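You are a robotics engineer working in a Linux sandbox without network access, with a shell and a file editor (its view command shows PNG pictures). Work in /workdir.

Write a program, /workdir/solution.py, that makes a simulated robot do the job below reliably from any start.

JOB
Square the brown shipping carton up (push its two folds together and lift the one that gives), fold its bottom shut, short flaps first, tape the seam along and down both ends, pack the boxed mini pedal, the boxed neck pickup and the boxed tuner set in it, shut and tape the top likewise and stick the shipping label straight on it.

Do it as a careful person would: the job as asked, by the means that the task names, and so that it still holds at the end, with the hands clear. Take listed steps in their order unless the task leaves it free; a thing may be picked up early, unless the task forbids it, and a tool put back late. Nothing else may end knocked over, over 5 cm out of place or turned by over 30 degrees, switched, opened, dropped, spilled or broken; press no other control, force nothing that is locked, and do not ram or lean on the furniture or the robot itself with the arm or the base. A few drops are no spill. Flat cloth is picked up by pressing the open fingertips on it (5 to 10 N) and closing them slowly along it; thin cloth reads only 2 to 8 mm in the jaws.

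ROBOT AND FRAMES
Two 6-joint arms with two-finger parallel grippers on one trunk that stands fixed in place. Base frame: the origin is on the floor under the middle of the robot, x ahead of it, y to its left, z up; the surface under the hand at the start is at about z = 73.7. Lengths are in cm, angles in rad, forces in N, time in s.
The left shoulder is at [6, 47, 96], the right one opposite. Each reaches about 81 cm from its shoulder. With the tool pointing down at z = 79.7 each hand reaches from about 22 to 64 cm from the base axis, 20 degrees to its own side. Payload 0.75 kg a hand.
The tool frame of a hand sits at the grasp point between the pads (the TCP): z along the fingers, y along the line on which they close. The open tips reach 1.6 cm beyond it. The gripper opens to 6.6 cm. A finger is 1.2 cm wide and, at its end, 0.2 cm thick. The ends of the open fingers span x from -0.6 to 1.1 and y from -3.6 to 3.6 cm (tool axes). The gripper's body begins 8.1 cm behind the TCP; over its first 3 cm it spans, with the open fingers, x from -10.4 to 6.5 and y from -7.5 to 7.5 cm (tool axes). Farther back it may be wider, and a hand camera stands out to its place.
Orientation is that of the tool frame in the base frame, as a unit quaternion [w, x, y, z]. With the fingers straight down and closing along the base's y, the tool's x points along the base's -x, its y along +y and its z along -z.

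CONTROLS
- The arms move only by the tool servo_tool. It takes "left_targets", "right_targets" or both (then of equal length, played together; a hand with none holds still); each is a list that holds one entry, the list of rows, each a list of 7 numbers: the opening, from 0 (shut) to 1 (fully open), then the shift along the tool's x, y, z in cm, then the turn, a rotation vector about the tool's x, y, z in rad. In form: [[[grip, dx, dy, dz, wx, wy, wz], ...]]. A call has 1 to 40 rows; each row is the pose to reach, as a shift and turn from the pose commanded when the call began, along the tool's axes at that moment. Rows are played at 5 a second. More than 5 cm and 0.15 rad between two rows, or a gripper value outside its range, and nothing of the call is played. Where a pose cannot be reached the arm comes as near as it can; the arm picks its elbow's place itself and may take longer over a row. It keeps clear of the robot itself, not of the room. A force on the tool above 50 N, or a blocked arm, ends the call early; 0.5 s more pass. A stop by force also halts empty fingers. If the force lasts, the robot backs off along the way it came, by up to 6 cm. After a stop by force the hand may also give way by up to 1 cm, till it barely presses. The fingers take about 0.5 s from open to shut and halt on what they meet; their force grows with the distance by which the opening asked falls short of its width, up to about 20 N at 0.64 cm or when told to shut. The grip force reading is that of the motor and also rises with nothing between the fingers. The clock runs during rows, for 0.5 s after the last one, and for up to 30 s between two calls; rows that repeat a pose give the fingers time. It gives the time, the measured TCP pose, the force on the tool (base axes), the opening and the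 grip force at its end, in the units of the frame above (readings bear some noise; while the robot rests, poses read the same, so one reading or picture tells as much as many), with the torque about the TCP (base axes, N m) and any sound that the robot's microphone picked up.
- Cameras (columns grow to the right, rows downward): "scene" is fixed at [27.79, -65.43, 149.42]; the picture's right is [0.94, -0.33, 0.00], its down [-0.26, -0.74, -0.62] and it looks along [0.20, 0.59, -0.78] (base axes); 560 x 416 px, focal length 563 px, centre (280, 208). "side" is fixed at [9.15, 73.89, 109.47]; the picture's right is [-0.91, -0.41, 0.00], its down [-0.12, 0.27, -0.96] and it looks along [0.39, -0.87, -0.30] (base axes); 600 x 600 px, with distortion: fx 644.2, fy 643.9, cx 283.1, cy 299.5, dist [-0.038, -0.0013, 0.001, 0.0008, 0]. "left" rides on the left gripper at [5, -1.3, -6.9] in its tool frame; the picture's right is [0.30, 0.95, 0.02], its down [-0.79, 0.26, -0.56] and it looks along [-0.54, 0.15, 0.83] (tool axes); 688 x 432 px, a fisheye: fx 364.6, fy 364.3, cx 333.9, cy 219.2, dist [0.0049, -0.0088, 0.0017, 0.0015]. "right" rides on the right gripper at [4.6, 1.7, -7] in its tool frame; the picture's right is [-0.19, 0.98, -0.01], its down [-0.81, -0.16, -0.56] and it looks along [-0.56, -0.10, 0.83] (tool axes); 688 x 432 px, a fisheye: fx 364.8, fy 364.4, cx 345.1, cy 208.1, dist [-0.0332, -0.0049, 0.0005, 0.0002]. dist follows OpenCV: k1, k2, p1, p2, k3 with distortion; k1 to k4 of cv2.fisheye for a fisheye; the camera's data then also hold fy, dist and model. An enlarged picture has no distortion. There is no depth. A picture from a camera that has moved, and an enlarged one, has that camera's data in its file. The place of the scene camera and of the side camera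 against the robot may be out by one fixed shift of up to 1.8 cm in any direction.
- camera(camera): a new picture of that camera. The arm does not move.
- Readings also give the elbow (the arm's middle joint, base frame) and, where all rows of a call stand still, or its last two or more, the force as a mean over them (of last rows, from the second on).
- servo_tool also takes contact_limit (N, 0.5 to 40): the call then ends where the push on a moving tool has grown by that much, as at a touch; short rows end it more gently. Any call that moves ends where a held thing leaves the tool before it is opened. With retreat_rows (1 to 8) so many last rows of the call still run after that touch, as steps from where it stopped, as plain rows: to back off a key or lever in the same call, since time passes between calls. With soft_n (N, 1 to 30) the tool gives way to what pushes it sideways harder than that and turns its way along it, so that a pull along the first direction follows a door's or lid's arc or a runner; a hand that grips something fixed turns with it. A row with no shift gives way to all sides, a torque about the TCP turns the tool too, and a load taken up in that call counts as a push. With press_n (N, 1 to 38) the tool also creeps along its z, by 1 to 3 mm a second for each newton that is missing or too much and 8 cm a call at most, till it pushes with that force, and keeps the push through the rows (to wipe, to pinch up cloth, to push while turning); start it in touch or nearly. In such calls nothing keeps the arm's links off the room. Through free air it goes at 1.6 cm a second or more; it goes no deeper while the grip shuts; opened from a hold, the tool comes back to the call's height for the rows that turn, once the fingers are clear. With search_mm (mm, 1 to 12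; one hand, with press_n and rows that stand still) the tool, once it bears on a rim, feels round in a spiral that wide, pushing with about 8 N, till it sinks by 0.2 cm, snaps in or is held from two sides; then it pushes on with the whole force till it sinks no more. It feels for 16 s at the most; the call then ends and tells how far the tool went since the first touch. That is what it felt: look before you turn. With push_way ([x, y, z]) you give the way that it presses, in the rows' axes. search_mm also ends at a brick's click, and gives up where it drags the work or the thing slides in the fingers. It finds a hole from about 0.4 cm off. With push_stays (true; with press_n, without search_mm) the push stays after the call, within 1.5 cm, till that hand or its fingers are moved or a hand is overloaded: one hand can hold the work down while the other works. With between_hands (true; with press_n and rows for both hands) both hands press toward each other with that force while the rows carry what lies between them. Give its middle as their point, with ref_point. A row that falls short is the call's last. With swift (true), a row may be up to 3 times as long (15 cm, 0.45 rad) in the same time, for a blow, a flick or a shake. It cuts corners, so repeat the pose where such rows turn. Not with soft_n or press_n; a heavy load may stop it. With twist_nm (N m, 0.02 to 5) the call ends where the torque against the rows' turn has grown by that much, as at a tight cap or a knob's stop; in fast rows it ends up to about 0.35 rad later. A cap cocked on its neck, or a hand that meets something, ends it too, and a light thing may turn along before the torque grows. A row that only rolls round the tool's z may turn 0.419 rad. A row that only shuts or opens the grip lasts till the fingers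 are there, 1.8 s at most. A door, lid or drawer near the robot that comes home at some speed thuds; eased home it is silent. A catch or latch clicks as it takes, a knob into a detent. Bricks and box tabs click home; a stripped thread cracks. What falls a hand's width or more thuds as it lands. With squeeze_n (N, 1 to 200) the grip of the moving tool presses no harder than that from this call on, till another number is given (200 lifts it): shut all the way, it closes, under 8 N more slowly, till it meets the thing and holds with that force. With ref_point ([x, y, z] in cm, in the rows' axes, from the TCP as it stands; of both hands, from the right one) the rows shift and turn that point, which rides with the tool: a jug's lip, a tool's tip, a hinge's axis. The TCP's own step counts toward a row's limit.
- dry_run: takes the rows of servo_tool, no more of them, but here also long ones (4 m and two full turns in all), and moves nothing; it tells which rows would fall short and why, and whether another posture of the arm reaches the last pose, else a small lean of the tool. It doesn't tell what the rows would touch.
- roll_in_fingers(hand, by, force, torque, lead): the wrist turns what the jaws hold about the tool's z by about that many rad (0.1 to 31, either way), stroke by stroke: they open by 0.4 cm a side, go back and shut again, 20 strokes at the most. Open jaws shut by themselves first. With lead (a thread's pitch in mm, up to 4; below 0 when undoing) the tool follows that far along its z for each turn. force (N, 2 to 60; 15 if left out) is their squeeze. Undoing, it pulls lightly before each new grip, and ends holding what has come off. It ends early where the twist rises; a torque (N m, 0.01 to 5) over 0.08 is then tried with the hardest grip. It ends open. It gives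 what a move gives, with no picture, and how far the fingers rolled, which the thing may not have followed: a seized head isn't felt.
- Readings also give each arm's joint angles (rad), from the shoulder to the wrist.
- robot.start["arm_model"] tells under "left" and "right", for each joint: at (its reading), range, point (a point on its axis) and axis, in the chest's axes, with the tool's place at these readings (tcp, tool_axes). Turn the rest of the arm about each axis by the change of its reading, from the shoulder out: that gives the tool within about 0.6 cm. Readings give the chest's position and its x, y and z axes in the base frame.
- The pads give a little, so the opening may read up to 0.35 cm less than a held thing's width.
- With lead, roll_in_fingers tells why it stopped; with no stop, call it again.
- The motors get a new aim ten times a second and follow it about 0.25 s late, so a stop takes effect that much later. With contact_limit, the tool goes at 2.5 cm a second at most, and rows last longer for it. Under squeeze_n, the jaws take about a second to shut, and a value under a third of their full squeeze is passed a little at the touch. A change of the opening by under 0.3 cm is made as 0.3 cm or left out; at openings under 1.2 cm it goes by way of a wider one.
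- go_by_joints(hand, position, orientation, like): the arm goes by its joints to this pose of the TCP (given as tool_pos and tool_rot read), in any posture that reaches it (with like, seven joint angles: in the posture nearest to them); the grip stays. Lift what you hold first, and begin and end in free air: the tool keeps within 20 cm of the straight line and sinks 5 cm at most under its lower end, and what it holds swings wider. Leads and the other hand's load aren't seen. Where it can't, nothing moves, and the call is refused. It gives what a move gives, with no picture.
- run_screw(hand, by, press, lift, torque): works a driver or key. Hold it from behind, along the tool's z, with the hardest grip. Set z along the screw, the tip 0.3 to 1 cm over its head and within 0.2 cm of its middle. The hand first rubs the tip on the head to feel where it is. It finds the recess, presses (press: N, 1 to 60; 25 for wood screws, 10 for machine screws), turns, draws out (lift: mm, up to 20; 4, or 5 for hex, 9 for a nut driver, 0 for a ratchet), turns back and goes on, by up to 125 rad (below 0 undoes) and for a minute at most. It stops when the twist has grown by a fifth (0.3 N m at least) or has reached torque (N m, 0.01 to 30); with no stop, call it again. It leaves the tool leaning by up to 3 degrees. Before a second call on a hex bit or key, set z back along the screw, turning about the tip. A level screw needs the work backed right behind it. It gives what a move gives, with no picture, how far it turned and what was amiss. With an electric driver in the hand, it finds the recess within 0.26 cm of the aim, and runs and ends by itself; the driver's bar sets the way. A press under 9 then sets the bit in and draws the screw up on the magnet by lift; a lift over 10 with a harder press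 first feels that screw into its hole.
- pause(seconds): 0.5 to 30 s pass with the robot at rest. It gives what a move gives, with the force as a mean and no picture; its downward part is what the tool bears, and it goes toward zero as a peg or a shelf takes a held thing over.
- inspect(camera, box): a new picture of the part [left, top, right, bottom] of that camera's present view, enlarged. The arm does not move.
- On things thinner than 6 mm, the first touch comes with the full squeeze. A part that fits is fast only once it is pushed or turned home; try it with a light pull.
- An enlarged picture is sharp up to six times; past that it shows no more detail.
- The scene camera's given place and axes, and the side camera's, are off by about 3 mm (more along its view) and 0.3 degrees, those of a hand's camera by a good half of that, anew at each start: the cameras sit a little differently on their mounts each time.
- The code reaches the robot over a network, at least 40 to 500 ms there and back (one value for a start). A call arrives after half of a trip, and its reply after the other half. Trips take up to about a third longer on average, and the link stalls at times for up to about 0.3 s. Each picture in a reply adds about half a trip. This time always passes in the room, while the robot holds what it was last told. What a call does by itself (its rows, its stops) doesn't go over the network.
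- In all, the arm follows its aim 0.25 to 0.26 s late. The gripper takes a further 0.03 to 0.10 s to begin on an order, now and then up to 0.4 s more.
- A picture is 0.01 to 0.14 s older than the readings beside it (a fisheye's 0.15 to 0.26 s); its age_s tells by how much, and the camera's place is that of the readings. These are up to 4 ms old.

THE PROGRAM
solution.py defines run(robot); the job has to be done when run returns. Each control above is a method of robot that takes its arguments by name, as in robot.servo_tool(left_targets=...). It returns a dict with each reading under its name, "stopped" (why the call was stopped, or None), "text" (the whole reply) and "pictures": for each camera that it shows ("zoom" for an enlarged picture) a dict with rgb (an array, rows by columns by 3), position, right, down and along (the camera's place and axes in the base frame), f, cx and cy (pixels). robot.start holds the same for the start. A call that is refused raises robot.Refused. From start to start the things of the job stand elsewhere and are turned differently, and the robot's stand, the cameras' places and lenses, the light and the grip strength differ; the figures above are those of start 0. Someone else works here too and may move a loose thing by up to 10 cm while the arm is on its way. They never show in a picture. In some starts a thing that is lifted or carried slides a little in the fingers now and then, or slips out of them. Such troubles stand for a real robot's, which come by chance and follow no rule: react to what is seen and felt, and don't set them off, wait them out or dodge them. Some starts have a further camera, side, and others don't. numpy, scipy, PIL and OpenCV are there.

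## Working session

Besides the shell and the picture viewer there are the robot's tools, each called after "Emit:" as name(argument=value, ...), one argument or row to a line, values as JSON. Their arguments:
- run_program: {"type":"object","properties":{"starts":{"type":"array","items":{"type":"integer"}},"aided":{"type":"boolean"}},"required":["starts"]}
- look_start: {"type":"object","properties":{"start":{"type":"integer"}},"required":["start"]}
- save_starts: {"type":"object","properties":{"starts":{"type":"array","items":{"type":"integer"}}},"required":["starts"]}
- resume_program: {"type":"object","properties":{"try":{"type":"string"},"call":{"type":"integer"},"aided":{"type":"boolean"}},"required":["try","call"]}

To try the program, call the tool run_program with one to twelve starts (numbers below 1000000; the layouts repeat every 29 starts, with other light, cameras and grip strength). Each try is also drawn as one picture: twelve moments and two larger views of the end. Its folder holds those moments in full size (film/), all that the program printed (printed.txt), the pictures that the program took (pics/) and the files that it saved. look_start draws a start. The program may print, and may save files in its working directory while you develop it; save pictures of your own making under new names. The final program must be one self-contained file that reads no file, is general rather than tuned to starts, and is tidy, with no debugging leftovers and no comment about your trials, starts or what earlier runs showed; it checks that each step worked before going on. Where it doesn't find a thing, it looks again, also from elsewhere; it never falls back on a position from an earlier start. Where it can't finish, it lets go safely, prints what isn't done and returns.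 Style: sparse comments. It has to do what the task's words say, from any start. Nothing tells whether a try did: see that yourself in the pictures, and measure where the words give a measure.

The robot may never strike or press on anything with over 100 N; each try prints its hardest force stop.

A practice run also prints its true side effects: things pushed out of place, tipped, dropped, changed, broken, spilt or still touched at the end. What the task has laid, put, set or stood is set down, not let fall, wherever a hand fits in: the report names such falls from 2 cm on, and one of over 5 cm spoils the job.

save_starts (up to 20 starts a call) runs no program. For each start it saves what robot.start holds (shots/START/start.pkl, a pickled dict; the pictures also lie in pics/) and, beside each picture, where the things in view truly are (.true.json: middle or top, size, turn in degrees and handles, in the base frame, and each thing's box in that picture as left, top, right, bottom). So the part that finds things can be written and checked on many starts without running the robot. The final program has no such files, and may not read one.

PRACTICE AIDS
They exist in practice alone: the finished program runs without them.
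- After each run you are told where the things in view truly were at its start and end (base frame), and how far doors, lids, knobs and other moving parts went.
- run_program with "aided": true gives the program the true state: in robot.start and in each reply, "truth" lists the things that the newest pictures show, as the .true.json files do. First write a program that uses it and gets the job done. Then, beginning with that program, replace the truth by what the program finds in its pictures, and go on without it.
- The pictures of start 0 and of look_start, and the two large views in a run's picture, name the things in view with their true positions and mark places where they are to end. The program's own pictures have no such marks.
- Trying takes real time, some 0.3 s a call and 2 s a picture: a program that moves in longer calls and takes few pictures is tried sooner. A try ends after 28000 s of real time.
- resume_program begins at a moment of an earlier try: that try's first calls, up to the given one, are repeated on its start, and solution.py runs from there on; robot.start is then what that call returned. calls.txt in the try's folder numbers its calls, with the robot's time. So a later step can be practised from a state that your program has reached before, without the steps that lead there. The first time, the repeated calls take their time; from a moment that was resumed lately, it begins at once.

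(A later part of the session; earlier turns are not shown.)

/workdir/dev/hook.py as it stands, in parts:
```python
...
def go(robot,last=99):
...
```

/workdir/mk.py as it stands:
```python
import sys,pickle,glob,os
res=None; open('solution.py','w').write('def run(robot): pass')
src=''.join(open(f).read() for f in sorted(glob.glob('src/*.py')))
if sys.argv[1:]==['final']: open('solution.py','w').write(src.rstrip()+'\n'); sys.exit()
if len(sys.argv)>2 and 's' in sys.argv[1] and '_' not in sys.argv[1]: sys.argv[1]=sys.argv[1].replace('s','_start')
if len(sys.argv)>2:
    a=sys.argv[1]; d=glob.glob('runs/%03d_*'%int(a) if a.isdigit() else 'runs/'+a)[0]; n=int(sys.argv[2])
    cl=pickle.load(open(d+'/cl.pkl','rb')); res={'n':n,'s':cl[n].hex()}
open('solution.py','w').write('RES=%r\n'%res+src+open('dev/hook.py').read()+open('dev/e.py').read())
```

```bash
cd /workdir && cat src/a_math.py src/b_robot.py
```

```text
"""Erects, tapes, packs, seals and labels a shipping carton. Lengths in cm, angles in rad, forces in N."""
from collections import namedtuple
from copy import copy
from itertools import product

import cv2
import numpy as np
from scipy.ndimage import map_coordinates
from scipy.optimize import least_squares, minimize
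from scipy.spatial.transform import Rotation

PI = np.pi
rad = np.radians


def vec(*values):
    return np.array(values, float)


def norm(v):
    return np.linalg.norm(v, axis=-1)


def unit(v):
    return v / (norm(v)[..., None] + 1e-12)


def wrap(angle, period=2 * PI):
    return (angle + period / 2) % period - period / 2


def rot(w):
    return Rotation.from_rotvec(w).as_matrix()


def rotvec(R):
    return Rotation.from_matrix(R).as_rotvec()


def Rx(a):
    c, s = np.cos(a), np.sin(a)
    return np.array([[1, 0, 0], [0, c, -s], [0, s, c]])


def Ry(a):
    c, s = np.cos(a), np.sin(a)
    return np.array([[c, 0, s], [0, 1, 0], [-s, 0, c]])


def Rz(a):
    c, s = np.cos(a), np.sin(a)
    return np.array([[c, -s, 0], [s, c, 0], [0, 0, 1]])


X, Y, UP = np.eye(3)
DOWN = np.diag([-1.0, 1.0, -1.0])
TIP, PAD = vec(0, 0, 1.6), vec(0.25, 0, 1.6)
NO_PUSH = np.zeros(3)


class Failed(Exception):
    """A step could not be done."""


class Frame(namedtuple("Frame", "p R")):
    def at(self, *local):
        return self.p + self.R @ vec(*local)

    def world(self, points):
        return self.p + points @ self.R.T

    def local(self, points):
        return (points - self.p) @ self.R

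    def then(self, other):
        return Frame(self.world(other.p), self.R @ other.R)

    def relative(self, other):
        return Frame(self.local(other.p), self.R.T @ other.R)

    @property
    def yaw(self):
        return np.arctan2(self.R[1, 0], self.R[0, 0])


def pointing(azimuth, tilt, roll=0.0):
    """A tool that points down, raised by tilt toward the azimuth and rolled about its fingers."""
    return Rz(azimuth) @ Ry(-tilt) @ DOWN @ Rz(roll)


# ---------------------------------------------------------------- arms

class Goal(namedtuple("Goal", "p R grip push", defaults=(None,) * 4)):
    """A tool pose, an opening and a force to exert; what is left out stays as it is."""

    @property
    def frame(self):
        return Frame(self.p, self.R)

    def shifted(self, by):
        return self._replace(p=self.p + by)

    def above(self, height):
        return self._replace(p=vec(*self.p[:2], max(self.p[2], height)), push=NO_PUSH)


def tip_at(p, R, grip=None, push=NO_PUSH, tip=TIP):
    return Goal(p - R @ tip, R, grip, push)


def gaze(target, azimuth, tilt, distance):
    """A goal from which the hand's camera sees the target past the open fingers."""
    R = pointing(azimuth, tilt - 0.35)
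    return Goal(target - R @ (vec(4.8, 0, -7) + distance * Ry(-0.35) @ UP), R, 1.0, NO_PUSH)


class Arm:
    """Kinematics of one arm, with its calibration and a model of its soft joints."""

    LOW = vec(-3.054, -1.815, 0.035, -3.054, -1.832, -3.054) + 0.02
    HIGH = vec(3.054, 1.221, 3.106, 3.054, 2.199, 3.054) - 0.02
    UPPER, FORE, HAND = vec(5.955, 0, 30), 30.0, 20.0
    FLANGE = Ry(PI / 2)
    FRICTION = vec(1.7, 11.0, 7.5, 4.0, 4.0, 3.0) * 1e-3
    COMPLIANCE = vec(16.0, 4.2, 3.8, 8.5, 6.0, 80.0) * 1e-5
    SAG = np.array([[0, 0, 0], [49.7, 33.2, -2.5], [0, 29.6, 14.7], [0, 0, 33], [0, 0, 16], [0, 0, 0]]) * 1e-5

    def __init__(self, name):
        self.name = name
        self.side = 1 if name == "left" else -1
        self.shoulder = vec(6, 47 * self.side, 96)
        self.offset, self.shift, self.mount = np.zeros(6), np.zeros(3), np.zeros(6)
        self.way, self.bias = np.zeros(6), np.zeros(6)
        self.grip, self.push, self.white = 1.0, NO_PUSH, None
        self.unload()

    def unload(self):
        self.weight, self.balance, self.contact, self.load, self.origin = 0.0, np.zeros(3), TIP, np.zeros((0, 3)), None

    def links(self, q):
        """Joint axes, a point on each axis, and the tool pose of the uncalibrated arm."""
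        upper = Rz(q[0]) @ Ry(q[1])
        fore = upper @ Ry(q[2] - PI / 2)
        rolled = fore @ Rx(q[3])
        hand = rolled @ Ry(q[4])
        elbow = self.shoulder + upper @ self.UPPER
        wrist = elbow + self.FORE * fore[:, 0]
        axes = np.array([UP, upper[:, 1], upper[:, 1], fore[:, 0], rolled[:, 1], hand[:, 0]])
        points = np.array([self.shoulder, self.shoulder, elbow, wrist, wrist, wrist])
        return axes, points, wrist + self.HAND * hand[:, 0], hand @ Rx(q[5]) @ self.FLANGE

    def pose(self, q):
        p, R = self.links(q)[2:]
        return p + self.shift, R

    def solve(self, p, R, bend=1):
        """Joint angles for a true tool pose; bend is the sign of the wrist's pitch joint."""
        w = p - self.shift - self.HAND * R[:, 2] - self.shoulder
        upper, crank = norm(self.UPPER), np.arctan2(self.UPPER[0], self.UPPER[2])
        d = min(norm(w), upper + self.FORE - 0.1)
        q1 = np.arctan2(w[1], w[0])
        q2 = np.arctan2(norm(w[:2]), w[2]) - crank - np.arccos((upper**2 + d**2 - self.FORE**2) / (2 * upper * d))
        q3 = PI + crank - np.arccos((upper**2 + self.FORE**2 - d**2) / (2 * upper * self.FORE))
        W = (Rz(q1) @ Ry(q2 + q3 - PI / 2)).T @ R @ self.FLANGE.T
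        return vec(q1, q2, q3, np.arctan2(bend * W[1, 0], -bend * W[2, 0]),
                   bend * np.arccos(np.clip(W[0, 0], -1, 1)), np.arctan2(bend * W[0, 1], bend * W[0, 2]))

    def limited(self, q):
        return np.clip(q, self.LOW + self.offset, self.HIGH + self.offset)

    def shortfall(self, p, R, bend=1):
        got_p, got_R = self.pose(self.limited(self.solve(p, R, bend)))
        return norm(got_p - p) + self.HAND * norm(rotvec(got_R.T @ R))

    def ease(self, goal, rise=0.0):
        """How far the joints stay from their ends and from a straight wrist, at a goal and above it."""
        places = goal.p + np.linspace(0, rise, 4)[:, None] * UP
        q = np.array([self.solve(p, goal.R) for p in places])
        slack = (59.5 - norm(places - self.HAND * goal.R[:, 2] - self.shoulder)) / 10
        return min((q - self.LOW).min(), (self.HIGH - q).min(), q[:, 4].min() - 0.1, slack.min())

    def bearing(self, p):
        return np.arctan2(*(p - self.shoulder)[1::-1])

    def upright(self, p):
        """The most upright tool whose tips reach a point with ease."""
        tools = [pointing(self.bearing(p), tilt) for tilt in np.arange(0, 1.3, 0.02)]
        return next((R for R in tools if norm(p - 21.6 * R[:, 2] - self.shoulder) < 57), tools[-1])

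    def read(self, reply):
        mirror = vec(-self.side, 1, 1, -self.side, 1, -self.side)
        self.reading = np.delete(reply[self.name + "_joint angles"], 2) * mirror
        self.force = vec(*reply[self.name + "_contact_force"])
        self.gap = reply[self.name + "_finger_gap"]

    def adopt(self):
        """Takes the place where the arm stands as its aim, as the controller does after a stop."""
        self.sent = self.links(self.reading)[2:]
        self.q = self.reading + self.offset
        self.way, self.push = np.zeros(6), np.zeros(3)

    def command(self, q, push):
        """The pose to send so that the joints, despite sag and friction, come to q and push as asked."""
        self.way = np.clip(self.way + (q - self.q) / 0.002, -1, 1)
        self.q, self.push = q, push
        axes, points, p, R = self.links(q)
        levers = np.diff([points[1], points[2], points[3], p], axis=0)
        sag = (self.SAG * (axes @ np.cross(levers, UP).T)).sum(1)
        torque = (np.cross(axes, p + R @ self.contact - points) @ push
                  + np.cross(axes, p + R @ self.balance - points) @ UP * self.weight)
        aim = q - self.offset + self.bias + sag + self.FRICTION * self.way + self.COMPLIANCE * torque
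        return self.links(np.clip(aim, self.LOW, self.HIGH))[2:]

    @property
    def bend(self):
        return 1 if self.q[4] >= 0 else -1

    @property
    def aim(self):
        return Goal(*self.pose(self.q), self.grip, self.push)

    @property
    def now(self):
        return Goal(*self.pose(self.reading + self.offset))

    @property
    def tip(self):
        return self.now.p + self.now.R @ TIP

    @property
    def lag(self):
        return self.aim.p - self.now.p

    def between(self, a, b, u, swing):
        """Joint angles a fraction u of the way from goal a to goal b."""
        if swing:
            qa, qb = self.solve(a.p, a.R, self.bend), self.solve(b.p, b.R, self.bend)
            R = self.pose(qa + u * (qb - qa))[1]
        else:
            R = a.R @ rot(u * rotvec(a.R.T @ b.R))
        return self.limited(self.solve(a.p + u * (b.p - a.p), R, self.bend))

    def stride(self, qs):
        """The largest step of a joint path, as a share of what one row may do."""
        poses = [self.pose(q) for q in qs]
        turns = [norm(rotvec(a[1].T @ b[1])) for a, b in zip(poses, poses[1:])]
        return max(max(turns) / 0.125, np.abs(np.diff(qs, axis=0)).max() / 0.2)


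class Body:
    """Moves both arms in the calibrated frame and takes pictures."""

    def __init__(self, robot):
        self.robot = robot
        self.left, self.right = self.arms = Arm("left"), Arm("right")
        self.scene_error = np.zeros(6)
        self.heard = ""
        self.note(robot.start)
        for arm in self.arms:
            arm.adopt()

    def note(self, reply):
        for arm in self.arms:
            arm.read(reply)
        self.heard += " ".join(line for line in reply.get("text", "").split("\n") if line.startswith("heard"))
        return not reply.get("stopped") and "out of reach" not in reply.get("text", "")

    def jump(self, arm, q):
        """Goes by the joints, through free air; this also puts the record of the arm's aim right."""
        before = arm.q
        p, R = arm.command(q, np.zeros(3))
        x, y, z, w = Rotation.from_matrix(R).as_quat()
        like = np.insert((q - arm.offset) * vec(-arm.side, 1, 1, -arm.side, 1, -arm.side), 2, 0)
        try:
            done = self.note(self.robot.go_by_joints(hand=arm.name, position=p.tolist(),
                                                     orientation=vec(w, x, y, z).tolist(), like=like.tolist()))
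        except self.robot.Refused:
            arm.q = before
            return False
        arm.sent = p, R
        if not done:
            arm.adopt()
        return done

    def sweep(self, arm, q):
        """Turns the joints evenly to q, which can take the wrist through its straight position."""
        steps = 2 + int(np.abs(q - arm.q).max() / 0.07)
        self.play({arm: [(step, arm.grip, NO_PUSH) for step in np.linspace(arm.q, q, steps)]})
        if np.abs(arm.reading + arm.offset - q).max() > 0.4 and not self.jump(arm, q):
            arm.adopt()
            raise Failed(f"the {arm.name} wrist would not turn")

    def play(self, paths, hold=0, **options):
        """Plays equally long lists of (joint angles, grip, push), one for each moving arm."""
        rows = {arm: [(*arm.sent, arm.grip)] for arm in paths}
        for steps in zip(*paths.values()):
            ends = {arm: (rows[arm][-1], arm.command(q, push), grip) for arm, (q, grip, push) in zip(paths, steps)}
            parts = 1 + int(max(max(norm(b[0] - a[0]) / 4.9, norm(rotvec(a[1].T @ b[1])) / 0.148)
                                for a, b, _ in ends.values()))
            for arm, (a, b, grip) in ends.items():
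                rows[arm] += [(a[0] + u * (b[0] - a[0]), a[1] @ rot(u * rotvec(a[1].T @ b[1])), grip)
                              for u in np.arange(1, parts + 1) / parts]
        rows = {arm: r[1:] + r[-1:] * hold for arm, r in rows.items()}
        for first in range(0, max(map(len, rows.values())), 40):
            targets = {}
            for arm, r in rows.items():
                p0, R0 = arm.sent
                chunk = r[first:first + 40]
                targets[arm.name + "_targets"] = [[np.r_[grip, (p - p0) @ R0, rotvec(R0.T @ R)].tolist()
                                                   for p, R, grip in chunk]]
                arm.sent, arm.grip = chunk[-1][:2], chunk[-1][2]
            reply = self.robot.servo_tool(**targets, **options)
            if not self.note(reply):
                self.recover(rows)
                if "left the tool" in (reply["stopped"] or ""):
                    for arm in self.arms:
                        arm.unload()
                    raise Failed("a thing slipped out of the fingers")
                return False
        return True

    def recover(self, stopped):
        """A stop makes the controller drop both arms' aims; an arm that was only pressing presses on."""
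        pressing = {arm: [(arm.q, arm.grip, arm.push)] for arm in self.arms if arm not in stopped and arm.push.any()}
        for arm in self.arms:
            arm.adopt()
            self.jump(arm, arm.q)
        if pressing:
            self.play(pressing)

    def move(self, routes, speed=15.0, swing=False, hold=0, **options):
        """Leads each arm through its goals in straight lines. With swing, the wrist turns by its joints."""
        routes = {arm: [r] if isinstance(r, Goal) else r for arm, r in routes.items()}
        here = {arm: arm.aim for arm in routes}
        paths = {arm: [] for arm in routes}
        for k in range(max(map(len, routes.values()))):
            there = {arm: Goal(*(old if new is None else new for old, new in zip(here[arm], r[min(k, len(r) - 1)])))
                     for arm, r in routes.items()}
            n = 1 + int(max(max(norm(there[a].p - here[a].p) * 5 / speed, norm(there[a].push - here[a].push) / 3)
                            for a in routes) - 1e-6)
            for _ in range(3):
                us = np.linspace(0, 1, n + 1)
                qs = {a: [a.between(here[a], there[a], u, swing) for u in us] for a in routes}
                excess = max(a.stride(qs[a]) for a in routes)
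                if excess <= 1:
                    break
                n = min(int(n * excess) + 1, 80)
            for a in routes:
                paths[a] += [(q, there[a].grip, here[a].push + u * (there[a].push - here[a].push))
                             for q, u in zip(qs[a][1:], us[1:])]
            here = there
        return self.play(paths, hold, **options)

    def look(self, camera, box=None):
        """A calibrated picture from the scene camera or from an arm's camera."""
        name = getattr(camera, "name", camera)
        reply = self.robot.camera(camera=name) if box is None else self.robot.inspect(camera=name, box=box)
        view = View(reply["pictures"][name if box is None else "zoom"], None if camera == "scene" else camera)
        view.place(self.scene_error)
        return view
```

```bash
cd /workdir && cat src/e_bench.py; cat dev/hook.py
```

```text
# ---------------------------------------------------------------- the bench

def outline(x0, x1, y0, y1, step=1.0):
    return np.concatenate([np.linspace(a, b, int(norm(b - a) / step) + 2) for a, b in ring(rectangle(x0, x1, y0, y1))])


GUN_OUTLINE = np.concatenate([outline(-15.4, -2, -3, -0.5), outline(-2, 9, -5, 6.3), outline(9, 15.4, -6.3, 0)])
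FEEDER_OUTLINE = outline(-5, 8.5, -6, 6)
HAND = np.concatenate([outline(x0, x1, -y, y, 2.5) + z * UP for x0, x1, y, z in (
    (-0.6, 1.1, 3.6, 1.6), (-1.8, 2, 4.6, -1.6), (-3, 3, 5.6, -4.9), (4, 6.2, 2.5, -7.4), (4, 6.2, 2.5, -9.4),
    (-2, 2, 7.5, -7.7), (-12.2, 0, 2.3, -9.7), (-12.2, 3, 2.3, -14), (-3, 3, 3, -20))])


def gaps_to(frame, size, points):
    """The distances, seen from above, between a box and some points."""
    return norm(np.maximum(np.abs(frame.local(points)[..., :2]) - size[:2] / 2, 0))


def hand_room(goal, blocks):
    """The least distance between the hand and some blocks, each a frame on the bench and a size."""
    points = goal.frame.world(HAND)
    return min((np.abs(frame.local(points)) - size * (0.5, 0.5, 1)).max(1).min() for frame, size in blocks)


class Bench:
    """Finds the things by looking, and leads the hands over them."""

    SURVEY = [((28, 16, 110), 0, 0), ((40, 16, 106), -1.3, 0), ((46, 30, 104), -1.7, -0.05), ((38, 34, 94), -1.5, 0.7),
              ((30, 34, 108), -0.8, 0.15), ((26, 46, 108), 0, 0.1), ((36, 26, 104), 0.9, -0.1), ((42, 15, 100), 0, -0.1)]

    def __init__(self, robot):
        self.body = Body(robot)
        self.left, self.right = self.arms = self.body.arms
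        self.move, self.look = self.body.move, self.body.look
        self.table = 74.0
        self.boxes, self.sizes, self.lookouts = {}, {}, {}
        self.carton, self.posture, self.skew, self.flaps = None, None, 0.0, OPEN
        self.gun = self.label = self.edge = self.clutter = None

    @property
    def rim(self):
        return self.posture.rim

    def spot(self, xy, yaw=0.0, height=0.0):
        return Frame(vec(*xy[:2], self.table + height), Rz(yaw))

    def between(self, a, b, u):
        return self.spot(a.p + u * (b.p - a.p), a.yaw + u * wrap(b.yaw - a.yaw))

    def both(self, goal):
        return {arm: goal(arm.side) for arm in self.arms}

    def follow(self, steps, speed, **options):
        return self.move({arm: [step[arm] for step in steps] for arm in steps[0]}, speed, **options)

    def safe_height(self, arm, tool):
        """How high the tool has to be for the hand and its load to clear what stands under them."""
        points = tool.world(np.r_[HAND, arm.load])
        ground = np.full(len(points), FEEDER[2] + 2)
        if self.posture:
            corners = self.posture.shape(level(np.zeros(4)), self.skew, self.flaps).lines[:, 0]
            low, high, local = corners.min(0) - 2.5, corners.max(0) + 2.5, self.carton.local(points)
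            ground[((local > low) & (local < high))[:, :2].all(1)] = high[2]
        return tool.p[2] + (self.table + ground - points[:, 2]).max()

    def travel(self, goals, hold=0):
        """Takes each arm up as far as needed, across and down to its goal."""
        for _ in range(2):
            heights = {arm: max(self.safe_height(arm, Frame(*arm.pose(arm.between(arm.aim, goal, u, True))))
                                for u in np.linspace(0, 1, 13)) for arm, goal in goals.items()}
            low = {arm: arm.aim.above(heights[arm]) for arm in goals if arm.aim.p[2] < heights[arm] - 0.3}
            routes = {arm: [goal.above(heights[arm]), goal] for arm, goal in goals.items()}
            if (not low or self.move(low)) and self.move(routes, 20.0, swing=True, hold=hold):
                return
        raise Failed("an arm was held up on its way")

    def glance(self, goals):
        self.travel({arm: goal.above(self.safe_height(arm, goal.frame)) for arm, goal in goals.items()}, hold=2)
        return [self.look(arm) for arm in goals]

    def look_round(self, arms, shift=(0, 0, 0)):
        return [view for p, azimuth, tilt in self.SURVEY for view in self.glance(
            {arm: Goal(vec(1, arm.side, 1) * np.add(p, shift), pointing(arm.side * azimuth, tilt), 1.0) for arm in arms})]

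    def look_at(self, arm, target, turns, distance):
        """Pictures of a point from the arm's own side, turned aside by each of the angles."""
        tilt = 0.3 + np.clip(0.035 * (norm(target - arm.shoulder) - 56), 0, 0.7)
        return [view for turn in turns
                for view in self.glance({arm: gaze(target, arm.bearing(target) + turn, tilt, distance)})]

    def survey(self):
        """Calibrates the arms and finds everything."""
        for arm in self.arms:
            self.body.jump(arm, arm.solve(arm.aim.p + UP, DOWN))
        views = []
        for shift in ((0, 0, 0), (4, 6, 3), (-3, -3, -4)):
            views += self.look_round(self.arms, shift) + [self.look("scene")]
            if calibrate(self.body, views, self.table + 2) > 0.3 and self.take_stock(views[-17:-1]):
                return
        raise Failed("not all things of the job were found")

    def take_stock(self, views):
        left, right = own = [[view for view in views if view.arm is arm] for arm in self.arms]
        self.left.white, self.right.white = map(white_point, own)
        boxes = {name: find_box(left, name, self.table, 1) for name in BOXES}
        flat = find(views, FLAT_SHAPE, self.spot((42, -6)), 19, 0.6, 1)
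        label = find(left, FEEDER_SHAPE, self.spot((56, 20), 0, FEEDER[2]), 19, 0.9, 1)
        gun = find_gun(right, self.table, 1)
        found = [flat, label, gun, *boxes.values()]
        if min(sighting.support for sighting in found) < 0.17:
            return False
        self.carton, self.label, self.gun = flat.frame, label.frame, gun.frame
        for name, box in boxes.items():
            self.boxes[name], self.sizes[name] = box.frame, box.details
        heights = [0, FEEDER[2] + 0.05, 3.05] + [size[2] / 2 for size in self.sizes.values()]
        self.table = np.median([sighting.frame.p[2] - height for sighting, height in zip(found, heights)])
        self.edge = find(views, EDGE_SHAPE, self.spot((23, 0)), 12, 0.3).frame
        self.clutter = clutter(left, self.table)
        for frame, size in [(self.spot(self.carton.at(0, -8.5, 0), self.carton.yaw), vec(27, 41))] + [
                (self.boxes[name], self.sizes[name]) for name in BOXES]:
            self.clutter = self.clutter[gaps_to(frame, size, self.clutter) > 1.8]
        return True

    def search(self, what, arm, target, finder):
        """Looks where a thing was last seen, then from farther off, then all round."""
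        for look in (lambda: self.look_at(arm, target, (0,), 28), lambda: self.look_at(arm, target, (-0.5, 0.4), 38),
                     lambda: self.look_round([arm])):
            sighting = finder(look())
            if sighting.support > 0.25:
                return sighting
        raise Failed(f"the {what} was not found")

    def confirm(self, what, arm, hover, shape, frame):
        """Goes close to a thing and checks from there that it has not been moved; gives its frame."""
        self.travel({arm: hover}, hold=2)
        sighting = track([self.look(arm)], shape, frame)
        if sighting.support < 0.21:
            raise Failed(f"the {what} is not where it was")
        return sighting.frame

    def track_shut_carton(self, views):
        shape = carton_shape(self.rim, self.skew, SHUT)
        sighting = best(track(views, shape, self.carton, (0.8, 0.4, 0.2, 0.1)[first:]) for first in (0, 1))
        if sighting.support > 0.1:
            self.carton = self.spot(sighting.frame.p, sighting.frame.yaw)

    def see_box(self, name):
        _, self.boxes[name], self.sizes[name] = self.search(
            name, self.left, self.boxes[name].p, lambda views: find_box(views, name, self.table))

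    def see_gun(self):
        self.gun = self.search("tape gun", self.right, self.gun.world(HANDLE),
                               lambda views: find_gun(views, self.table)).frame

    def see_label(self):
        self.label = self.search("label", self.left, self.label.p,
                                 lambda views: find(views, FEEDER_SHAPE, self.label, 12, 0.6)).frame

    def see_flat(self):
        for azimuth, tilt, distance in ((1.2, 0.45, 32), (0.6, 0.3, 40), (1.5, 0.7, 44)):
            views = self.glance(self.both(lambda s: gaze(self.carton.at(0, 10 * s - 8.5, 0), -s * azimuth, tilt, distance)))
            sighting = find(views, FLAT_SHAPE, self.carton, 12, 0.6)
            if sighting.support > 0.15:
                self.carton = self.spot(sighting.frame.p, sighting.frame.yaw)
                return self.carton
        raise Failed("the flat carton was not found")

    def see_carton(self, *states, arms=None):
        """Tells which state the erected carton is in, each a posture, flap angles and a rough yaw; gives the pictures."""
        views = []
        for stations, reach in ((((0.9, 0.55, 46), (1.35, 0.85, 50)), 12), (((1.6, 0.6, 46), (0.5, 0.3, 40)), 24)):
            target = self.carton.at(0, 0, 8)
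            for azimuth, tilt, distance in stations:
                views += self.glance({arm: gaze(target, -arm.side * azimuth, tilt, distance) for arm in arms or self.arms})
            sighting = best(find_carton(views, posture, flaps, self.spot(target, yaw), reach)
                            for posture, flaps, yaw in states)
            if sighting.support > 0.13:
                _, self.carton, (self.posture, self.skew, self.flaps) = sighting
                self.lookouts = {view.arm: (view.arm.aim, self.carton_support(view)) for view in views}
                return views
        raise Failed("the carton was not found")

    def carton_support(self, view):
        return support([view], self.posture.shape(self.carton, self.skew, self.flaps), 0.3)

    def carton_unmoved(self, arm):
        """Looks again from where the carton was last seen."""
        goal, before = self.lookouts[arm]
        return self.carton_support(*self.glance({arm: goal})) > 0.6 * before

    def see_held(self, what, arm, views, shape, held, play):
        """Where a thing sits in the hand; play is how much it can twist between the pads."""
        sighting = find_held(views, shape, arm.now.frame, held, play)
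        if sighting.support < 0.22:
            raise Failed(f"the {what} was not seen in the hand")
        return sighting.frame


import pickle, zlib, time, builtins, traceback
np.set_printoptions(precision=2,suppress=True,linewidth=200)
_f=open('out.txt','w')
def print(*a):
    _f.write(' '.join(str(x) for x in a).replace('np.float64','')+'\n'); _f.flush()
T={}; MARKS={}
class Cnt:
    def __init__(s,r,n): s._r=r; s.n=n; s.Refused=r.Refused; s.start=r.start; s.last=r.start; s.heard=''; s.see(r.start)
    def see(s,r):
        for t in r.get('truth',[]): T[t['name'].replace('brown shipping carton ','')]=t
    def __getattr__(s,k):
        f=getattr(s._r,k)
        def g(**kw):
            s.n+=1
            try: r=f(**kw)
            except s.Refused as e: print('  REFUSED',k,str(e)[:200]); raise
            s.see(r)
            if 'clock' in r and 'left_tool_pos' in r:
                s.last=r; s.heard+=' '.join(l for l in r['text'].split('\n') if l.startswith('heard'))
                extra=[l[:170] for l in r['text'].split('\n') if not l.startswith(('left_','right_','clock','chest','left joints','right joints','stops so far','hardest','stopped','heard: rip','heard: snap'))]
                if extra: print('  !',s.n,extra)
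                if r['stopped']: print('  STOP',s.n,r['stopped'][15:85])
            return r
        return g
_between=Arm.between; _clip=[0]
def between(s,a,b,u,swing):
    if u==1:
        d=s.shortfall(b.p,b.R,s.bend)
        if d>.3 and (b.grip!=1.0 or d>5) and _clip[0]!=ROB.n: _clip[0]=ROB.n; print('  CLIP',ROB.n,s.name,round(d,1),s.solve(b.p,b.R,s.bend))
        assert d<7 or b.grip==1.0
    return _between(s,a,b,u,swing)
Arm.between=between
class _P(pickle.Pickler):
    def persistent_id(s,o):
        if o is ROB: return 'ROB'
        if isinstance(o,type) and globals().get(o.__name__) is o and o.__module__==Arm.__module__: return o.__name__
class _U(pickle.Unpickler):
    def persistent_load(s,k): return globals().get(k)
def dumps(o):
    import io; f=io.BytesIO(); _P(f).dump(o); return zlib.compress(f.getvalue(),1)
def loads(b):
    import io; return _U(io.BytesIO(zlib.decompress(b))).load()
def mark(job,tag=''):
    MARKS[ROB.n]=dumps((job,T)); pickle.dump(MARKS,open('cl.pkl','wb')); print('== mark',tag,ROB.n,'t',ROB.last.get('clock'))
def begin(robot):
    global ROB
    ROB=Cnt(robot,RES['n'] if RES else 0)
    if RES:
        job,t=loads(bytes.fromhex(RES['s'])); T.update({**t,**T}); return job
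def ctruth(tag=''):
    c=T.get('brown shipping carton',{})
    print(tag,'carton',c.get('centre'),c.get('yaw'),c.get('tilt'),' '.join(''.join(w[0] for w in n.split())+'=%g'%round(t['now']) for n,t in sorted(T.items()) if abs(t.get('now',0))>1.9 and n not in('back wall','right wall')))
def ef(b): return ' '.join(f"{a.name[0]} lag={a.lag.round(1)} F={a.force.round()}" for a in b.arms)
def t_table(): return T['brown shipping carton']['foot_top_z'][0] if 'boxed mini pedal' not in T else T['boxed mini pedal']['foot_top_z'][0]
def t_flat(z):
    c=T['brown shipping carton']; return Frame(vec(*c['centre'][:2],z),Rz(rad(c['yaw']+90)))
def t_stand(z):
    f,k,l,r=[vec(*T[n]['centre']) for n in('brown shipping carton','back wall','left wall','right wall')]
    return Frame(vec(*((f+k)/2)[:2],z),Rz(np.arctan2(*(r-l)[1::-1])))
def t_gun(ref):
    g=T['red tape gun']; c=vec(*g['centre']); u=unit(vec(-9.35,-1.8,0)); w=unit(vec(*g['handles'][0])-c)
    R=rot(np.arange(0,6.283,.003)[:,None]*w)@rot(unit(np.cross(u,w)+1e-9)*np.arccos(np.clip(u@w,-1,1)))
    e=(np.degrees(np.arccos(np.clip(R[:,2,2],-1,1)))-g['tilt'])**2+wrap(np.degrees(np.arctan2(R[:,1,0],R[:,0,0]))-g['yaw'],360)**2*(1-R[:,2,0]**2)+.002*np.degrees(norm(rotvec(R.transpose(0,2,1)@ref)))**2
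    return Frame(c,R[e.argmin()])
DATA=[]
def record(j,kind,views):
    views=[copy(v) for v in views]
    for v in views: v.maps={}
    pickle.dump(dumps(dict(kind=kind,views=views,arms=j.arms,prior={k:getattr(j,k,None) for k in('carton','boxes','gun','held_gun','label','posture','flaps')},T=T,table=j.table,n=ROB.n)),open('d_%03d_%s.pkl'%(ROB.n,kind),'wb'))
def t_box(n,z):
    t=T['boxed '+n]; return Frame(vec(*t['centre']),Rz(rad(t['yaw'])))
def btruth(j):
    c=t_stand(j.table); c=j.spot(c.p,wrap(c.yaw+PI/2,PI)-PI/2)
    print(*[(n[:4],c.local(t_box(n,0).p).round(1).tolist(),round(np.degrees(wrap(t_box(n,0).yaw-c.yaw,PI/2))),T['boxed '+n]['tilt']) for n in BOXES])
ZS=[]
def zoom(j,cam,p,r):
    v=j.look(cam); c=v.project(p); s=r/norm(p-v.p)*v.focal[0]; h,w=v.rgb.shape[:2]
    z=j.look(cam,[int(max(0,c[0]-s*1.4)),int(max(0,c[1]-s)),int(min(w,c[0]+s*1.4)),int(min(h,c[1]+s))]).rgb
    ZS.append(cv2.resize(z if cam=='scene' else z[::-1,::-1],(392,280),interpolation=cv2.INTER_AREA)); L=ZS+[0*ZS[0]]*(-len(ZS)%4)
    cv2.imwrite('z.png',np.vstack([np.hstack(L[i:i+4]) for i in range(0,len(L),4)])[...,::-1])
def trace(j):
    f=Body.play
    def play(s,*a,**k):
        r=f(s,*a,**k); c=T['brown shipping carton']
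        if TR[0]: print(ROB.n,c['centre'],c['yaw'],c['tilt'],' '.join(''.join(w[0] for w in n.split())+'=%g'%round(t['now']) for n,t in sorted(T.items()) if abs(t.get('now',0))>4 and n not in('back wall','right wall')),*[a.lag.round(1) for a in s.arms])
        return r
    Body.play=play
TR=[1]

def t_label(): t=T['shipping label']; return Frame(vec(*t['centre']),Rz(rad(t['yaw']+90)))
LAST=[]; SUP=[]
def after(cls,name):
    def deco(g):
        f=getattr(cls,name)
        def w(s,*a,**k):
            r=f(s,*a,**k)
            try: g(s,r,*a)
            except KeyError: pass
            return r
        w.__name__=name; setattr(cls,name,w)
    return deco
def spy(name):
    f=globals()[name]
    def w(*a,**k):
        r=f(*a,**k); SUP.append(round(float(getattr(r,'support',r)),2)); return r
    globals()[name]=w
for _k in('track','find','find_carton','find_held','calibrate'): spy(_k)
def sup(n=2): r=sorted(SUP)[::-1][:n]; SUP.clear(); return r
def err(f,t,per=PI): return '%s %.1f'%((f.p-t.p).round(1),np.degrees(wrap(f.yaw-t.yaw,per)))
@after(Body,'look')
def _(s,r,*a):
    LAST.append(r); del LAST[:-18]; v=copy(r); v.maps={}; v.rgb=cv2.imencode('.jpg',r.rgb,[1,97])[1]; r.n=v.n=ROB.n
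    pickle.dump((ROB.n,dumps((v,T))),open('views.pkl','ab'))
@after(Bench,'take_stock')
def _(j,r,V):
    record(j,'survey',V); print('stock',r,SUP[0],SUP[-1]); sup()
    if r: print('  edge',j.edge.p.round(),round(j.edge.yaw,2)); print('  table',round(j.table-t_table(),2),err(j.carton,t_flat(j.table)),*[err(j.boxes[n],t_box(n,0)) for n in BOXES])
@after(Bench,'see_box')
def _(j,r,n): print(' see',ROB.n,n,sup(),j.boxes[n].p.round(),round(j.boxes[n].yaw,1),T and err(j.boxes[n],t_box(n,0)))
@after(Bench,'see_gun')
def _(j,r): print(' see gun',ROB.n,sup(),T and err(j.gun,t_gun(np.eye(3))))
@after(Bench,'see_label')
def _(j,r): print(' see label',ROB.n,sup(),T and err(j.label,t_label()))
@after(Bench,'see_flat')
def _(j,r): print(' see flat',ROB.n,sup(),r.p.round(),T and err(r,t_flat(j.table)))
@after(Bench,'confirm')
def _(j,r,w,a,h,s,f): print(' confirm',sup(),err(r,f))
@after(Bench,'see_held')
def _(j,r,w,a,V,s,h,p):
    print(' held',sup(),(r.p-h.p).round(1),rotvec(r.R@h.R.T))
    if 'label' in w: record(j,'heldlabel',V)
    if 'gun' in w: record(j,'heldgun',V); print('   roller err',T and t_gun(a.now.R@r.R).local(a.now.frame.then(r).world(ROLLER))-ROLLER,'piv %.2f pad %.1f'%(np.arctan2(r.R[2,0],-r.R[2,2]),r.local(PAD)[2]))
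@after(Bench,'see_carton')
def _(j,V,*a):
    k={LYING:'lying',INVERTED:'inv',ON_END:'end',UPRIGHT:'up'}[j.posture]; e=' bottom flap' if k=='inv' else ' top flap'
    if len(a)==1 and a[0][1] is SHUT: record(j,'shut',V)
    print(' see',k,ROB.n,sup(),j.carton.p[:2].round(1),round(j.carton.yaw,2),np.round(j.flaps),round(np.degrees(j.skew),1),T and ([round(T[q+e]['now']) for q in('left','back','right','front')],err(j.carton,(t_flat if k=='lying' else t_stand)(j.table))))
@after(Job,'taped')
def _(j,r): print(' taped',r,sup(),TP); TP.clear(); record(j,'ends',LAST[-2:])
@after(Job,'pack')
def _(j,r): btruth(j)
_wd=Job.withdraw
def withdraw(j): record(j,'fail',LAST[-4:]); print('   at',ROB.n,sup(3),ef(j.body),[a.gap for a in j.arms]); FAILS.append(1); assert len(FAILS)<=MAXFAIL; _wd(j)
Job.withdraw=withdraw; FAILS=[]; MAXFAIL=5
TP=[]; PEEK=[0]
def tape_report(j,top,s):
    h=ROB.heard; ROB.heard=''; n=j.right.now; t=''
    if PEEK[0] and T and s[2] not in(.85,.65) and (s[0]>0 or s[0]<-10): j.look(j.right); t='/%.1f'%top.local(t_gun(n.R@j.held_gun.R).world(ROLLER))[1]
    TP.append('%.1f'%top.local(n.frame.world(j.right.contact))[1]+t+'r'*('rip' in h)+'S'*('snap' in h))
@after(Job,'cut_tape')
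def _(j,r): print(' tape',*TP); TP.clear()
_leg=tape_leg
def tape_leg(v,e): r=_leg(v,e); TP.append(round(r,1)); return r
def go(robot,last=99):
  try:
    j=begin(robot) or Job(ROB); k0=getattr(j,'k',0)
    for k,(name,f) in list(enumerate(j.steps()))[k0:last+1]: f(); j.k=k+1; mark(j,name)
    if last>9:
        print(' labelled',sup()); j.rest()
        if T: c=t_stand(j.table); c=j.spot(c.p,wrap(c.yaw,PI)); l=t_label(); print('label',c.local(l.p),round(np.degrees(l.yaw-c.yaw),1))
  except Exception: print(traceback.format_exc()[-420:]); record(j,'fail',LAST[-4:])

@after(Job,'crease')
def _(j,r,*a): print(' crease',r,[round(norm(a.push),1) for a in j.arms])
def tape_detail(j,top,s):
    h=ROB.heard; ROB.heard=''; a=j.right; n=a.now; j.look(a); g=t_gun(n.R@j.held_gun.R); c=t_stand(t_table()+j.rim+BOARD); c=Frame(c.p,Rz(top.yaw+wrap(c.yaw-top.yaw,PI)))
    R=c.R.T@g.R@(Rz(-PI/2)@Ry(PI/2)).T; ax=R[:,1]; sl=j.held_gun.relative(n.frame.relative(g)); e=' bottom flap' if j.posture==INVERTED else ' top flap'
    print(ROB.n,('%.1f %.1f %.2f'%s[:3]),*np.round(s[3] if len(s)>3 else ()).astype(int),'|',*c.local(g.world(ROLLER)).round(1),'lean %.2f ax %d %d'%(np.arctan2(R[2,0],R[0,0]),*np.degrees(ax[[0,2]]).round()),'piv',*np.degrees(rotvec(sl.R)).round().astype(int),'c',*top.local(c.p)[:2].round(1),'r'*h.count('rip')+'S'*('snap' in h))
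def taper(j):
    arm,top,r=j.right,j.spot(j.carton.p,j.carton.yaw,j.rim+BOARD),ROLLER_RADIUS
    def roll(*steps,speed=4.0):
        j.move({arm:[j.rolling(top,*s) for s in steps]},speed); tape_detail(j,top,steps[-1])
    def press(x,y,az,tilt,grip,f=11):
        R=top.R@pointing(az,tilt); j.travel({j.left:tip_at(top.at(x,y,7),R,grip)})
        j.move({j.left:[tip_at(top.at(x,y,1.0),R,grip,-4*UP),tip_at(top.at(x,y,.8*np.sin(tilt)),R,grip,-f*UP)]},5.0)
    return arm,top,r,roll,press

@after(Job,'roll')
def _(j,r,*s): tape_report(j,j.top,s[-1])
@after(Bench,'track_shut_carton')
def _(j,r,V): print(' track',sup(1),T and j.carton.local(t_stand(j.table).p)[:2].round(1))

_play=Body.play; WATCH=[]
def play(s,*a,**k):
    r=_play(s,*a,**k)
    if WATCH and T: WATCH[-1]()
    return r
Body.play=play
def watch(name):
    def deco(g):
        f=getattr(Job,name)
        def w(j,*a,**k):
            WATCH.append(lambda:print(' w',name,ROB.n,*g(j,*a)))
            try: return f(j,*a,**k)
            finally: WATCH.pop()
        w.__name__=name; setattr(Job,name,w)
    return deco
@after(Bench,'carton_unmoved')
def _(j,r,a): print(' see unmoved',r,round(j.lookouts[a][1],2),round(j.carton_support(LAST[-1]),2))
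```

```bash
cd /workdir && cat > dev/e.py <<'E'
tape_report=tape_detail
def run(robot): go(robot,8)
E
python3 mk.py 107s19 395; ls runs | tail -12; cat runs/113*/out.txt | cut -c1-150 | head -50
```

```text
107_start1
107_start19
107_start2
107_start4
107_start5
107_start6
108_start19
109_start19
110_start19
111_start19
112_start19
113_start19
 see gun 449 [0.41, 0.27] [-0.  0. -0.] 0.3
 confirm [0.32] [-0.   0.3  0.1] -1.6
 held [0.37] [ 0.  -0.1 -0.1] [ 0.09  0.04 -0.06]
   roller err [ 0.07 -0.01 -0.03] piv 0.58 pad -3.1
 see unmoved True 0.48 0.46
 track [0.51] [-0.3  0. ]
 held [0.31] [-0.1  1.   0.4] [-0.03 -0.   -0.11]
   roller err [0.52 1.32 0.39] piv 0.58 pad -2.9
481 -7.0 1.2 0.00 -1 -8 | -8.7 0.8 1.2 lean -0.11 ax 8 10 piv 7 1 -4 c -0.3 0.0 rrrrrrrrrrS
483 -7.0 1.9 -0.06 0 0 | -7.9 0.8 2.2 lean -0.13 ax 3 10 piv 2 1 -4 c -0.3 0.0 
486 -7.0 1.9 0.60 | -8.9 0.7 1.5 lean 0.52 ax -4 10 piv 1 1 -4 c -0.3 0.0 
 held [0.42] [ 0.  -0.7 -0.2] [0.   0.02 0.06]
   roller err [0.25 0.1  0.24] piv 0.59 pad -3.0
 track [0.28] [-0.1  0.1]
495 -6.0 1.9 0.60 | -6.4 0.2 1.6 lean 0.57 ax -4 8 piv 0 -1 -1 c -0.1 0.1 
497 -6.0 1.2 0.60 0 -6 | -6.2 0.2 0.7 lean 0.58 ax -4 7 piv 0 -1 -1 c -0.1 0.1 r
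499 -11.5 1.2 0.60 0 -6 | -11.6 0.2 0.9 lean 0.58 ax -5 7 piv -1 0 -1 c -0.1 0.1 r
501 -14.3 -0.6 1.10 | -14.3 0.1 -0.9 lean 1.08 ax -7 4 piv 0 -1 -1 c -0.1 0.1 
503 -12.1 -0.6 1.10 4 0 | -13.8 -1.1 -3.7 lean 0.93 ax 2 7 piv 7 -7 -8 c -0.1 0.1 r
505 -13.1 -0.6 1.10 | -15.1 -1.2 -2.9 lean 0.94 ax 2 7 piv 7 -6 -8 c -0.1 0.1 
 held [0.34] [-0.4 -0.7 -0.5] [-0.02 -0.14  0.16]
   roller err [0.14 0.01 0.53] piv 0.46 pad -2.8
 track [0.26] [ 0.4 -0. ]
514 -14.1 -0.5 1.10 | -14.9 0.3 -1.0 lean 1.07 ax -8 6 piv 2 1 -1 c 0.4 -0.0 
516 -12.6 -0.5 1.10 4 0 | -14.1 0.5 -1.7 lean 1.05 ax -9 6 piv 1 1 -1 c 0.4 -0.0 r
518 -12.6 -2.2 1.10 4 -1 | -13.8 -0.8 -3.1 lean 1.03 ax -2 8 piv 6 -4 -2 c 0.4 -0.0 r
520 -12.6 -4.3 1.10 4 -1 | -13.8 -0.9 -5.2 lean 1.04 ax -2 8 piv 6 -4 -1 c 0.4 -0.0 r
522 -13.1 -4.2 0.90 6 0 | -13.9 -0.8 -5.3 lean 0.84 ax -1 8 piv 6 -4 -3 c 0.4 -0.0 
524 -13.1 -4.2 0.80 6 0 | -13.8 -0.9 -5.0 lean 0.74 ax 1 8 piv 7 -4 -3 c 0.4 -0.0 
526 -13.1 -4.2 0.70 6 0 | -14.0 -0.9 -4.9 lean 0.65 ax 1 8 piv 7 -4 -3 c 0.4 -0.0 S
528 -15.6 4.0 0.80 | -17.3 -0.6 3.1 lean 0.71 ax 0 8 piv 6 -4 -4 c 0.4 -0.0 
 tape
 see up 542 [0.37] [41.7 -6.5] -0.51 [90. 90. 90. 90.] -2.7 ([90, 90, 90, 90], '[-0.1  0.1  0. ] 0.2')
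 taped True [0.64] [(7.0), (7.0)]
== mark taping the top 545 t 1009.1
 see label 547 [0.53] [-0.2 -0.1 -0.2] -0.0
 confirm [0.43] [-0.   0.1  0.2] -0.3
 see unmoved True 0.41 0.39
 held [0.46] [-0.3 -0.1 -0.2] [-0.03  0.    0.01]
 see up 576 [0.36] [41.7 -6.6] -0.51 [90. 90. 90. 90.] -2.3 ([90, 90, 90, 90], '[-0.1  0.   0. ] 0.2')
== mark sticking the label on 576 t 1074.2
 labelled [0.54]
label [-0.13  4.29 10.59] -0.5
```

Emit:
resume_program(
  try="107_start19",
  call=447,
  aided=true,
)

```text
start 19: the program ran to its end; ended at 1383 s after 339 calls; force stops 1, the hardest at 50 N; side effects: none; picture: runs/114_start19/film.png
truly, at the start (base frame, cm): brown shipping carton middle [45.7, -3.4, 73.9], turned -83.0 degrees; boxed mini pedal middle [49.0, 23.1, 75.8], turned 107.0 degrees; brown shipping carton inside top [41.3, -3.9, 82.5], turned -83.0 degrees; boxed neck pickup middle [38.2, 17.3, 75.5], turned 72.0 degrees; boxed tuner set middle [62.6, 8.5, 75.6], turned -95.0 degrees; shipping label middle [59.7, 23.0, 81.2], turned -83.0 degrees; power plug middle [42.9, 38.5, 74.2], turned -83.0 degrees; power lead middle [32.5, 39.8, 73.9]; power plug middle [42.3, 43.6, 74.2], turned -83.0 degrees; brown shipping carton back bottom flap middle [38.4, -21.4, 74.8], turned to 0.0 degrees (shut 90.0, open 0.0); brown shipping carton front bottom flap middle [36.4, -4.5, 73.9], turned to 0.0 degrees (shut 90.0, open 0.0); label feeder middle [62.3, 23.3, 77.4], turned -83.0 degrees; brown shipping carton left bottom flap middle [36.4, -1.0, 74.5], turned to 0.0 degrees (shut 90.0, open 0.0); patch plug middle [39.8, 47.6, 74.4], turned -106.0 degrees; brown shipping carton right bottom flap middle [39.2, -24.8, 74.2], turned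 to -0.0 degrees (shut 90.0, open 0.0); brown shipping carton back wall middle [47.8, -20.3, 74.8], turned to 178.0 degrees (shut 90.0, open 0.0)
truly, at the end (base frame, cm): brown shipping carton middle [37.6, -13.9, 78.9], turned 156.0 degrees; boxed mini pedal middle [41.2, -2.7, 76.1], turned -112.0 degrees; boxed tuner set middle [41.1, -2.9, 80.1], turned 68.0 degrees; shipping label middle [59.7, 23.0, 81.2], turned -83.0 degrees; brown shipping carton front top flap middle [38.6, -11.8, 87.6], turned to 32.0 degrees (shut 90.0, open 0.0); brown shipping carton left top flap middle [48.0, -9.2, 83.7], turned to 88.5 degrees (shut 90.0, open 0.0); brown shipping carton back top flap middle [42.7, -0.9, 86.6], turned to 53.1 degrees (shut 90.0, open 0.0); brown shipping carton right top flap middle [33.8, -2.5, 83.7], turned to 88.9 degrees (shut 90.0, open 0.0); brown shipping carton left wall middle [52.0, -10.8, 78.9], turned to 87.7 degrees (shut 90.0, open 0.0); brown shipping carton front bottom flap middle [39.4, -9.9, 73.9], turned to 90.0 degrees (shut 90.0, open 0.0); brown shipping carton left bottom flap middle [48.0, -9.2, 74.2], turned to 89.7 degrees (shut 90.0, open 0.0); brown shipping carton back wall middle [44.1, 2.3, 78.9], turned to 92.3 degrees (shut 90.0, open 0.0); brown shipping carton right wall middle [29.8, -0.8, 78.9], turned to 87.7 degrees (shut 90.0, open 0.0); brown shipping carton back bottom flap middle [42.4, -1.7, 73.9], turned to 90.0 degrees (shut 90.0, open 0.0); brown shipping carton right bottom flap middle [33.8, -2.5, 74.2], turned to 89.7 degrees (shut 90.0, open 0.0); red tape gun middle [52.3, 4.7, 76.6], turned -32.0 degrees
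truly, parts that move: brown shipping carton back bottom flap turns from 90 (shut) to 0 (open) degrees: 0 at the start, 0 to 90 on the way, 90 at the end; brown shipping carton front bottom flap turns from 90 (shut) to 0 (open) degrees: 0 at the start, 0 to 90 on the way, 90 at the end; brown shipping carton left bottom flap turns from 90 (shut) to 0 (open) degrees: 0 at the start, 0 to 89.7 on the way, 89.7 at the end; brown shipping carton right bottom flap turns from 90 (shut) to 0 (open) degrees: -0 at the start, -0 to 89.7 on the way, 89.7 at the end; brown shipping carton back wall turns from 90 (shut) to 0 (open) degrees: 178 at the start, 92.2 to 178 on the way, 92.3 at the end; brown shipping carton front top flap turns from 90 (shut) to 0 (open) degrees: 50.8 at the start, 6.2 to 90 on the way, 32 at the end; brown shipping carton back top flap turns from 90 (shut) to 0 (open) degrees: 47.5 at the start, 47.5 to 90.3 on the way, 53.1 at the end; brown shipping carton right top flap turns from 90 (shut) to 0 (open) degrees: 88.9 at the start, 88.9 to 90 on the way, 88.9 at the end
```

```bash
cd /workdir && python3 mk.py 107s19 447
```

```text
(no output)
```

Emit:
resume_program(
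  try="107_start19",
  call=447,
  aided=true,
)

```text
start 19: the program ran to its end; ended at 1008 s after 105 calls; force stops 0; side effects: none; picture: runs/115_start19/film.png
truly, at the start (base frame, cm): brown shipping carton middle [45.7, -3.4, 73.9], turned -83.0 degrees; boxed mini pedal middle [49.0, 23.1, 75.8], turned 107.0 degrees; brown shipping carton inside top [41.3, -3.9, 82.5], turned -83.0 degrees; boxed neck pickup middle [38.2, 17.3, 75.5], turned 72.0 degrees; boxed tuner set middle [62.6, 8.5, 75.6], turned -95.0 degrees; shipping label middle [59.7, 23.0, 81.2], turned -83.0 degrees; power plug middle [42.9, 38.5, 74.2], turned -83.0 degrees; power lead middle [32.5, 39.8, 73.9]; power plug middle [42.3, 43.6, 74.2], turned -83.0 degrees; brown shipping carton back bottom flap middle [38.4, -21.4, 74.8], turned to 0.0 degrees (shut 90.0, open 0.0); brown shipping carton front bottom flap middle [36.4, -4.5, 73.9], turned to 0.0 degrees (shut 90.0, open 0.0); label feeder middle [62.3, 23.3, 77.4], turned -83.0 degrees; brown shipping carton left bottom flap middle [36.4, -1.0, 74.5], turned to 0.0 degrees (shut 90.0, open 0.0); patch plug middle [39.8, 47.6, 74.4], turned -106.0 degrees; brown shipping carton right bottom flap middle [39.2, -24.8, 74.2], turned to -0.0 degrees (shut 90.0, open 0.0); brown shipping carton back wall middle [47.8, -20.3, 74.8], turned to 178.0 degrees (shut 90.0, open 0.0)
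truly, at the end (base frame, cm): brown shipping carton middle [37.8, -14.3, 78.9], turned 151.0 degrees; shipping label middle [59.7, 23.0, 81.2], turned -83.0 degrees; brown shipping carton right top flap middle [35.0, -2.6, 83.6], turned to 90.0 degrees (shut 90.0, open 0.0); brown shipping carton left top flap middle [48.6, -10.6, 83.6], turned to 90.0 degrees (shut 90.0, open 0.0); brown shipping carton left wall middle [52.4, -12.6, 78.9], turned to 87.8 degrees (shut 90.0, open 0.0); brown shipping carton right wall middle [31.2, -0.6, 78.9], turned to 87.8 degrees (shut 90.0, open 0.0); brown shipping carton back top flap middle [43.7, -2.7, 84.0], turned to 90.3 degrees (shut 90.0, open 0.0); brown shipping carton front top flap middle [39.9, -10.6, 84.0], turned to 90.2 degrees (shut 90.0, open 0.0); red tape gun middle [55.2, -45.5, 76.6], turned 35.0 degrees; brown shipping carton back wall middle [45.8, 1.1, 78.9], turned to 92.2 degrees (shut 90.0, open 0.0); brown shipping carton front bottom flap middle [39.9, -10.6, 73.9], turned to 90.0 degrees (shut 90.0, open 0.0); leaflet middle [84.7, -10.3, 86.9], turned -83.0 degrees; power lead middle [32.5, 39.8, 73.9]; power plug middle [42.9, 38.5, 74.2], turned -83.0 degrees
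truly, parts that move: brown shipping carton back bottom flap turns from 90 (shut) to 0 (open) degrees: 0 at the start, 0 to 0 on the way, 0 at the end; brown shipping carton front bottom flap turns from 90 (shut) to 0 (open) degrees: 0 at the start, 0 to 90 on the way, 90 at the end; brown shipping carton left bottom flap turns from 90 (shut) to 0 (open) degrees: 0 at the start, 0 to 89.7 on the way, 89.7 at the end; brown shipping carton right bottom flap turns from 90 (shut) to 0 (open) degrees: -0 at the start, -0 to -0 on the way, -0 at the end; brown shipping carton back wall turns from 90 (shut) to 0 (open) degrees: 178 at the start, 92.2 to 178 on the way, 92.2 at the end; brown shipping carton front top flap turns from 90 (shut) to 0 (open) degrees: 50.8 at the start, 50.8 to 90.3 on the way, 90.2 at the end; brown shipping carton back top flap turns from 90 (shut) to 0 (open) degrees: 47.5 at the start, 47.5 to 90.3 on the way, 90.3 at the end; brown shipping carton right top flap turns from 90 (shut) to 0 (open) degrees: 88.9 at the start, 88.9 to 90 on the way, 90 at the end
```

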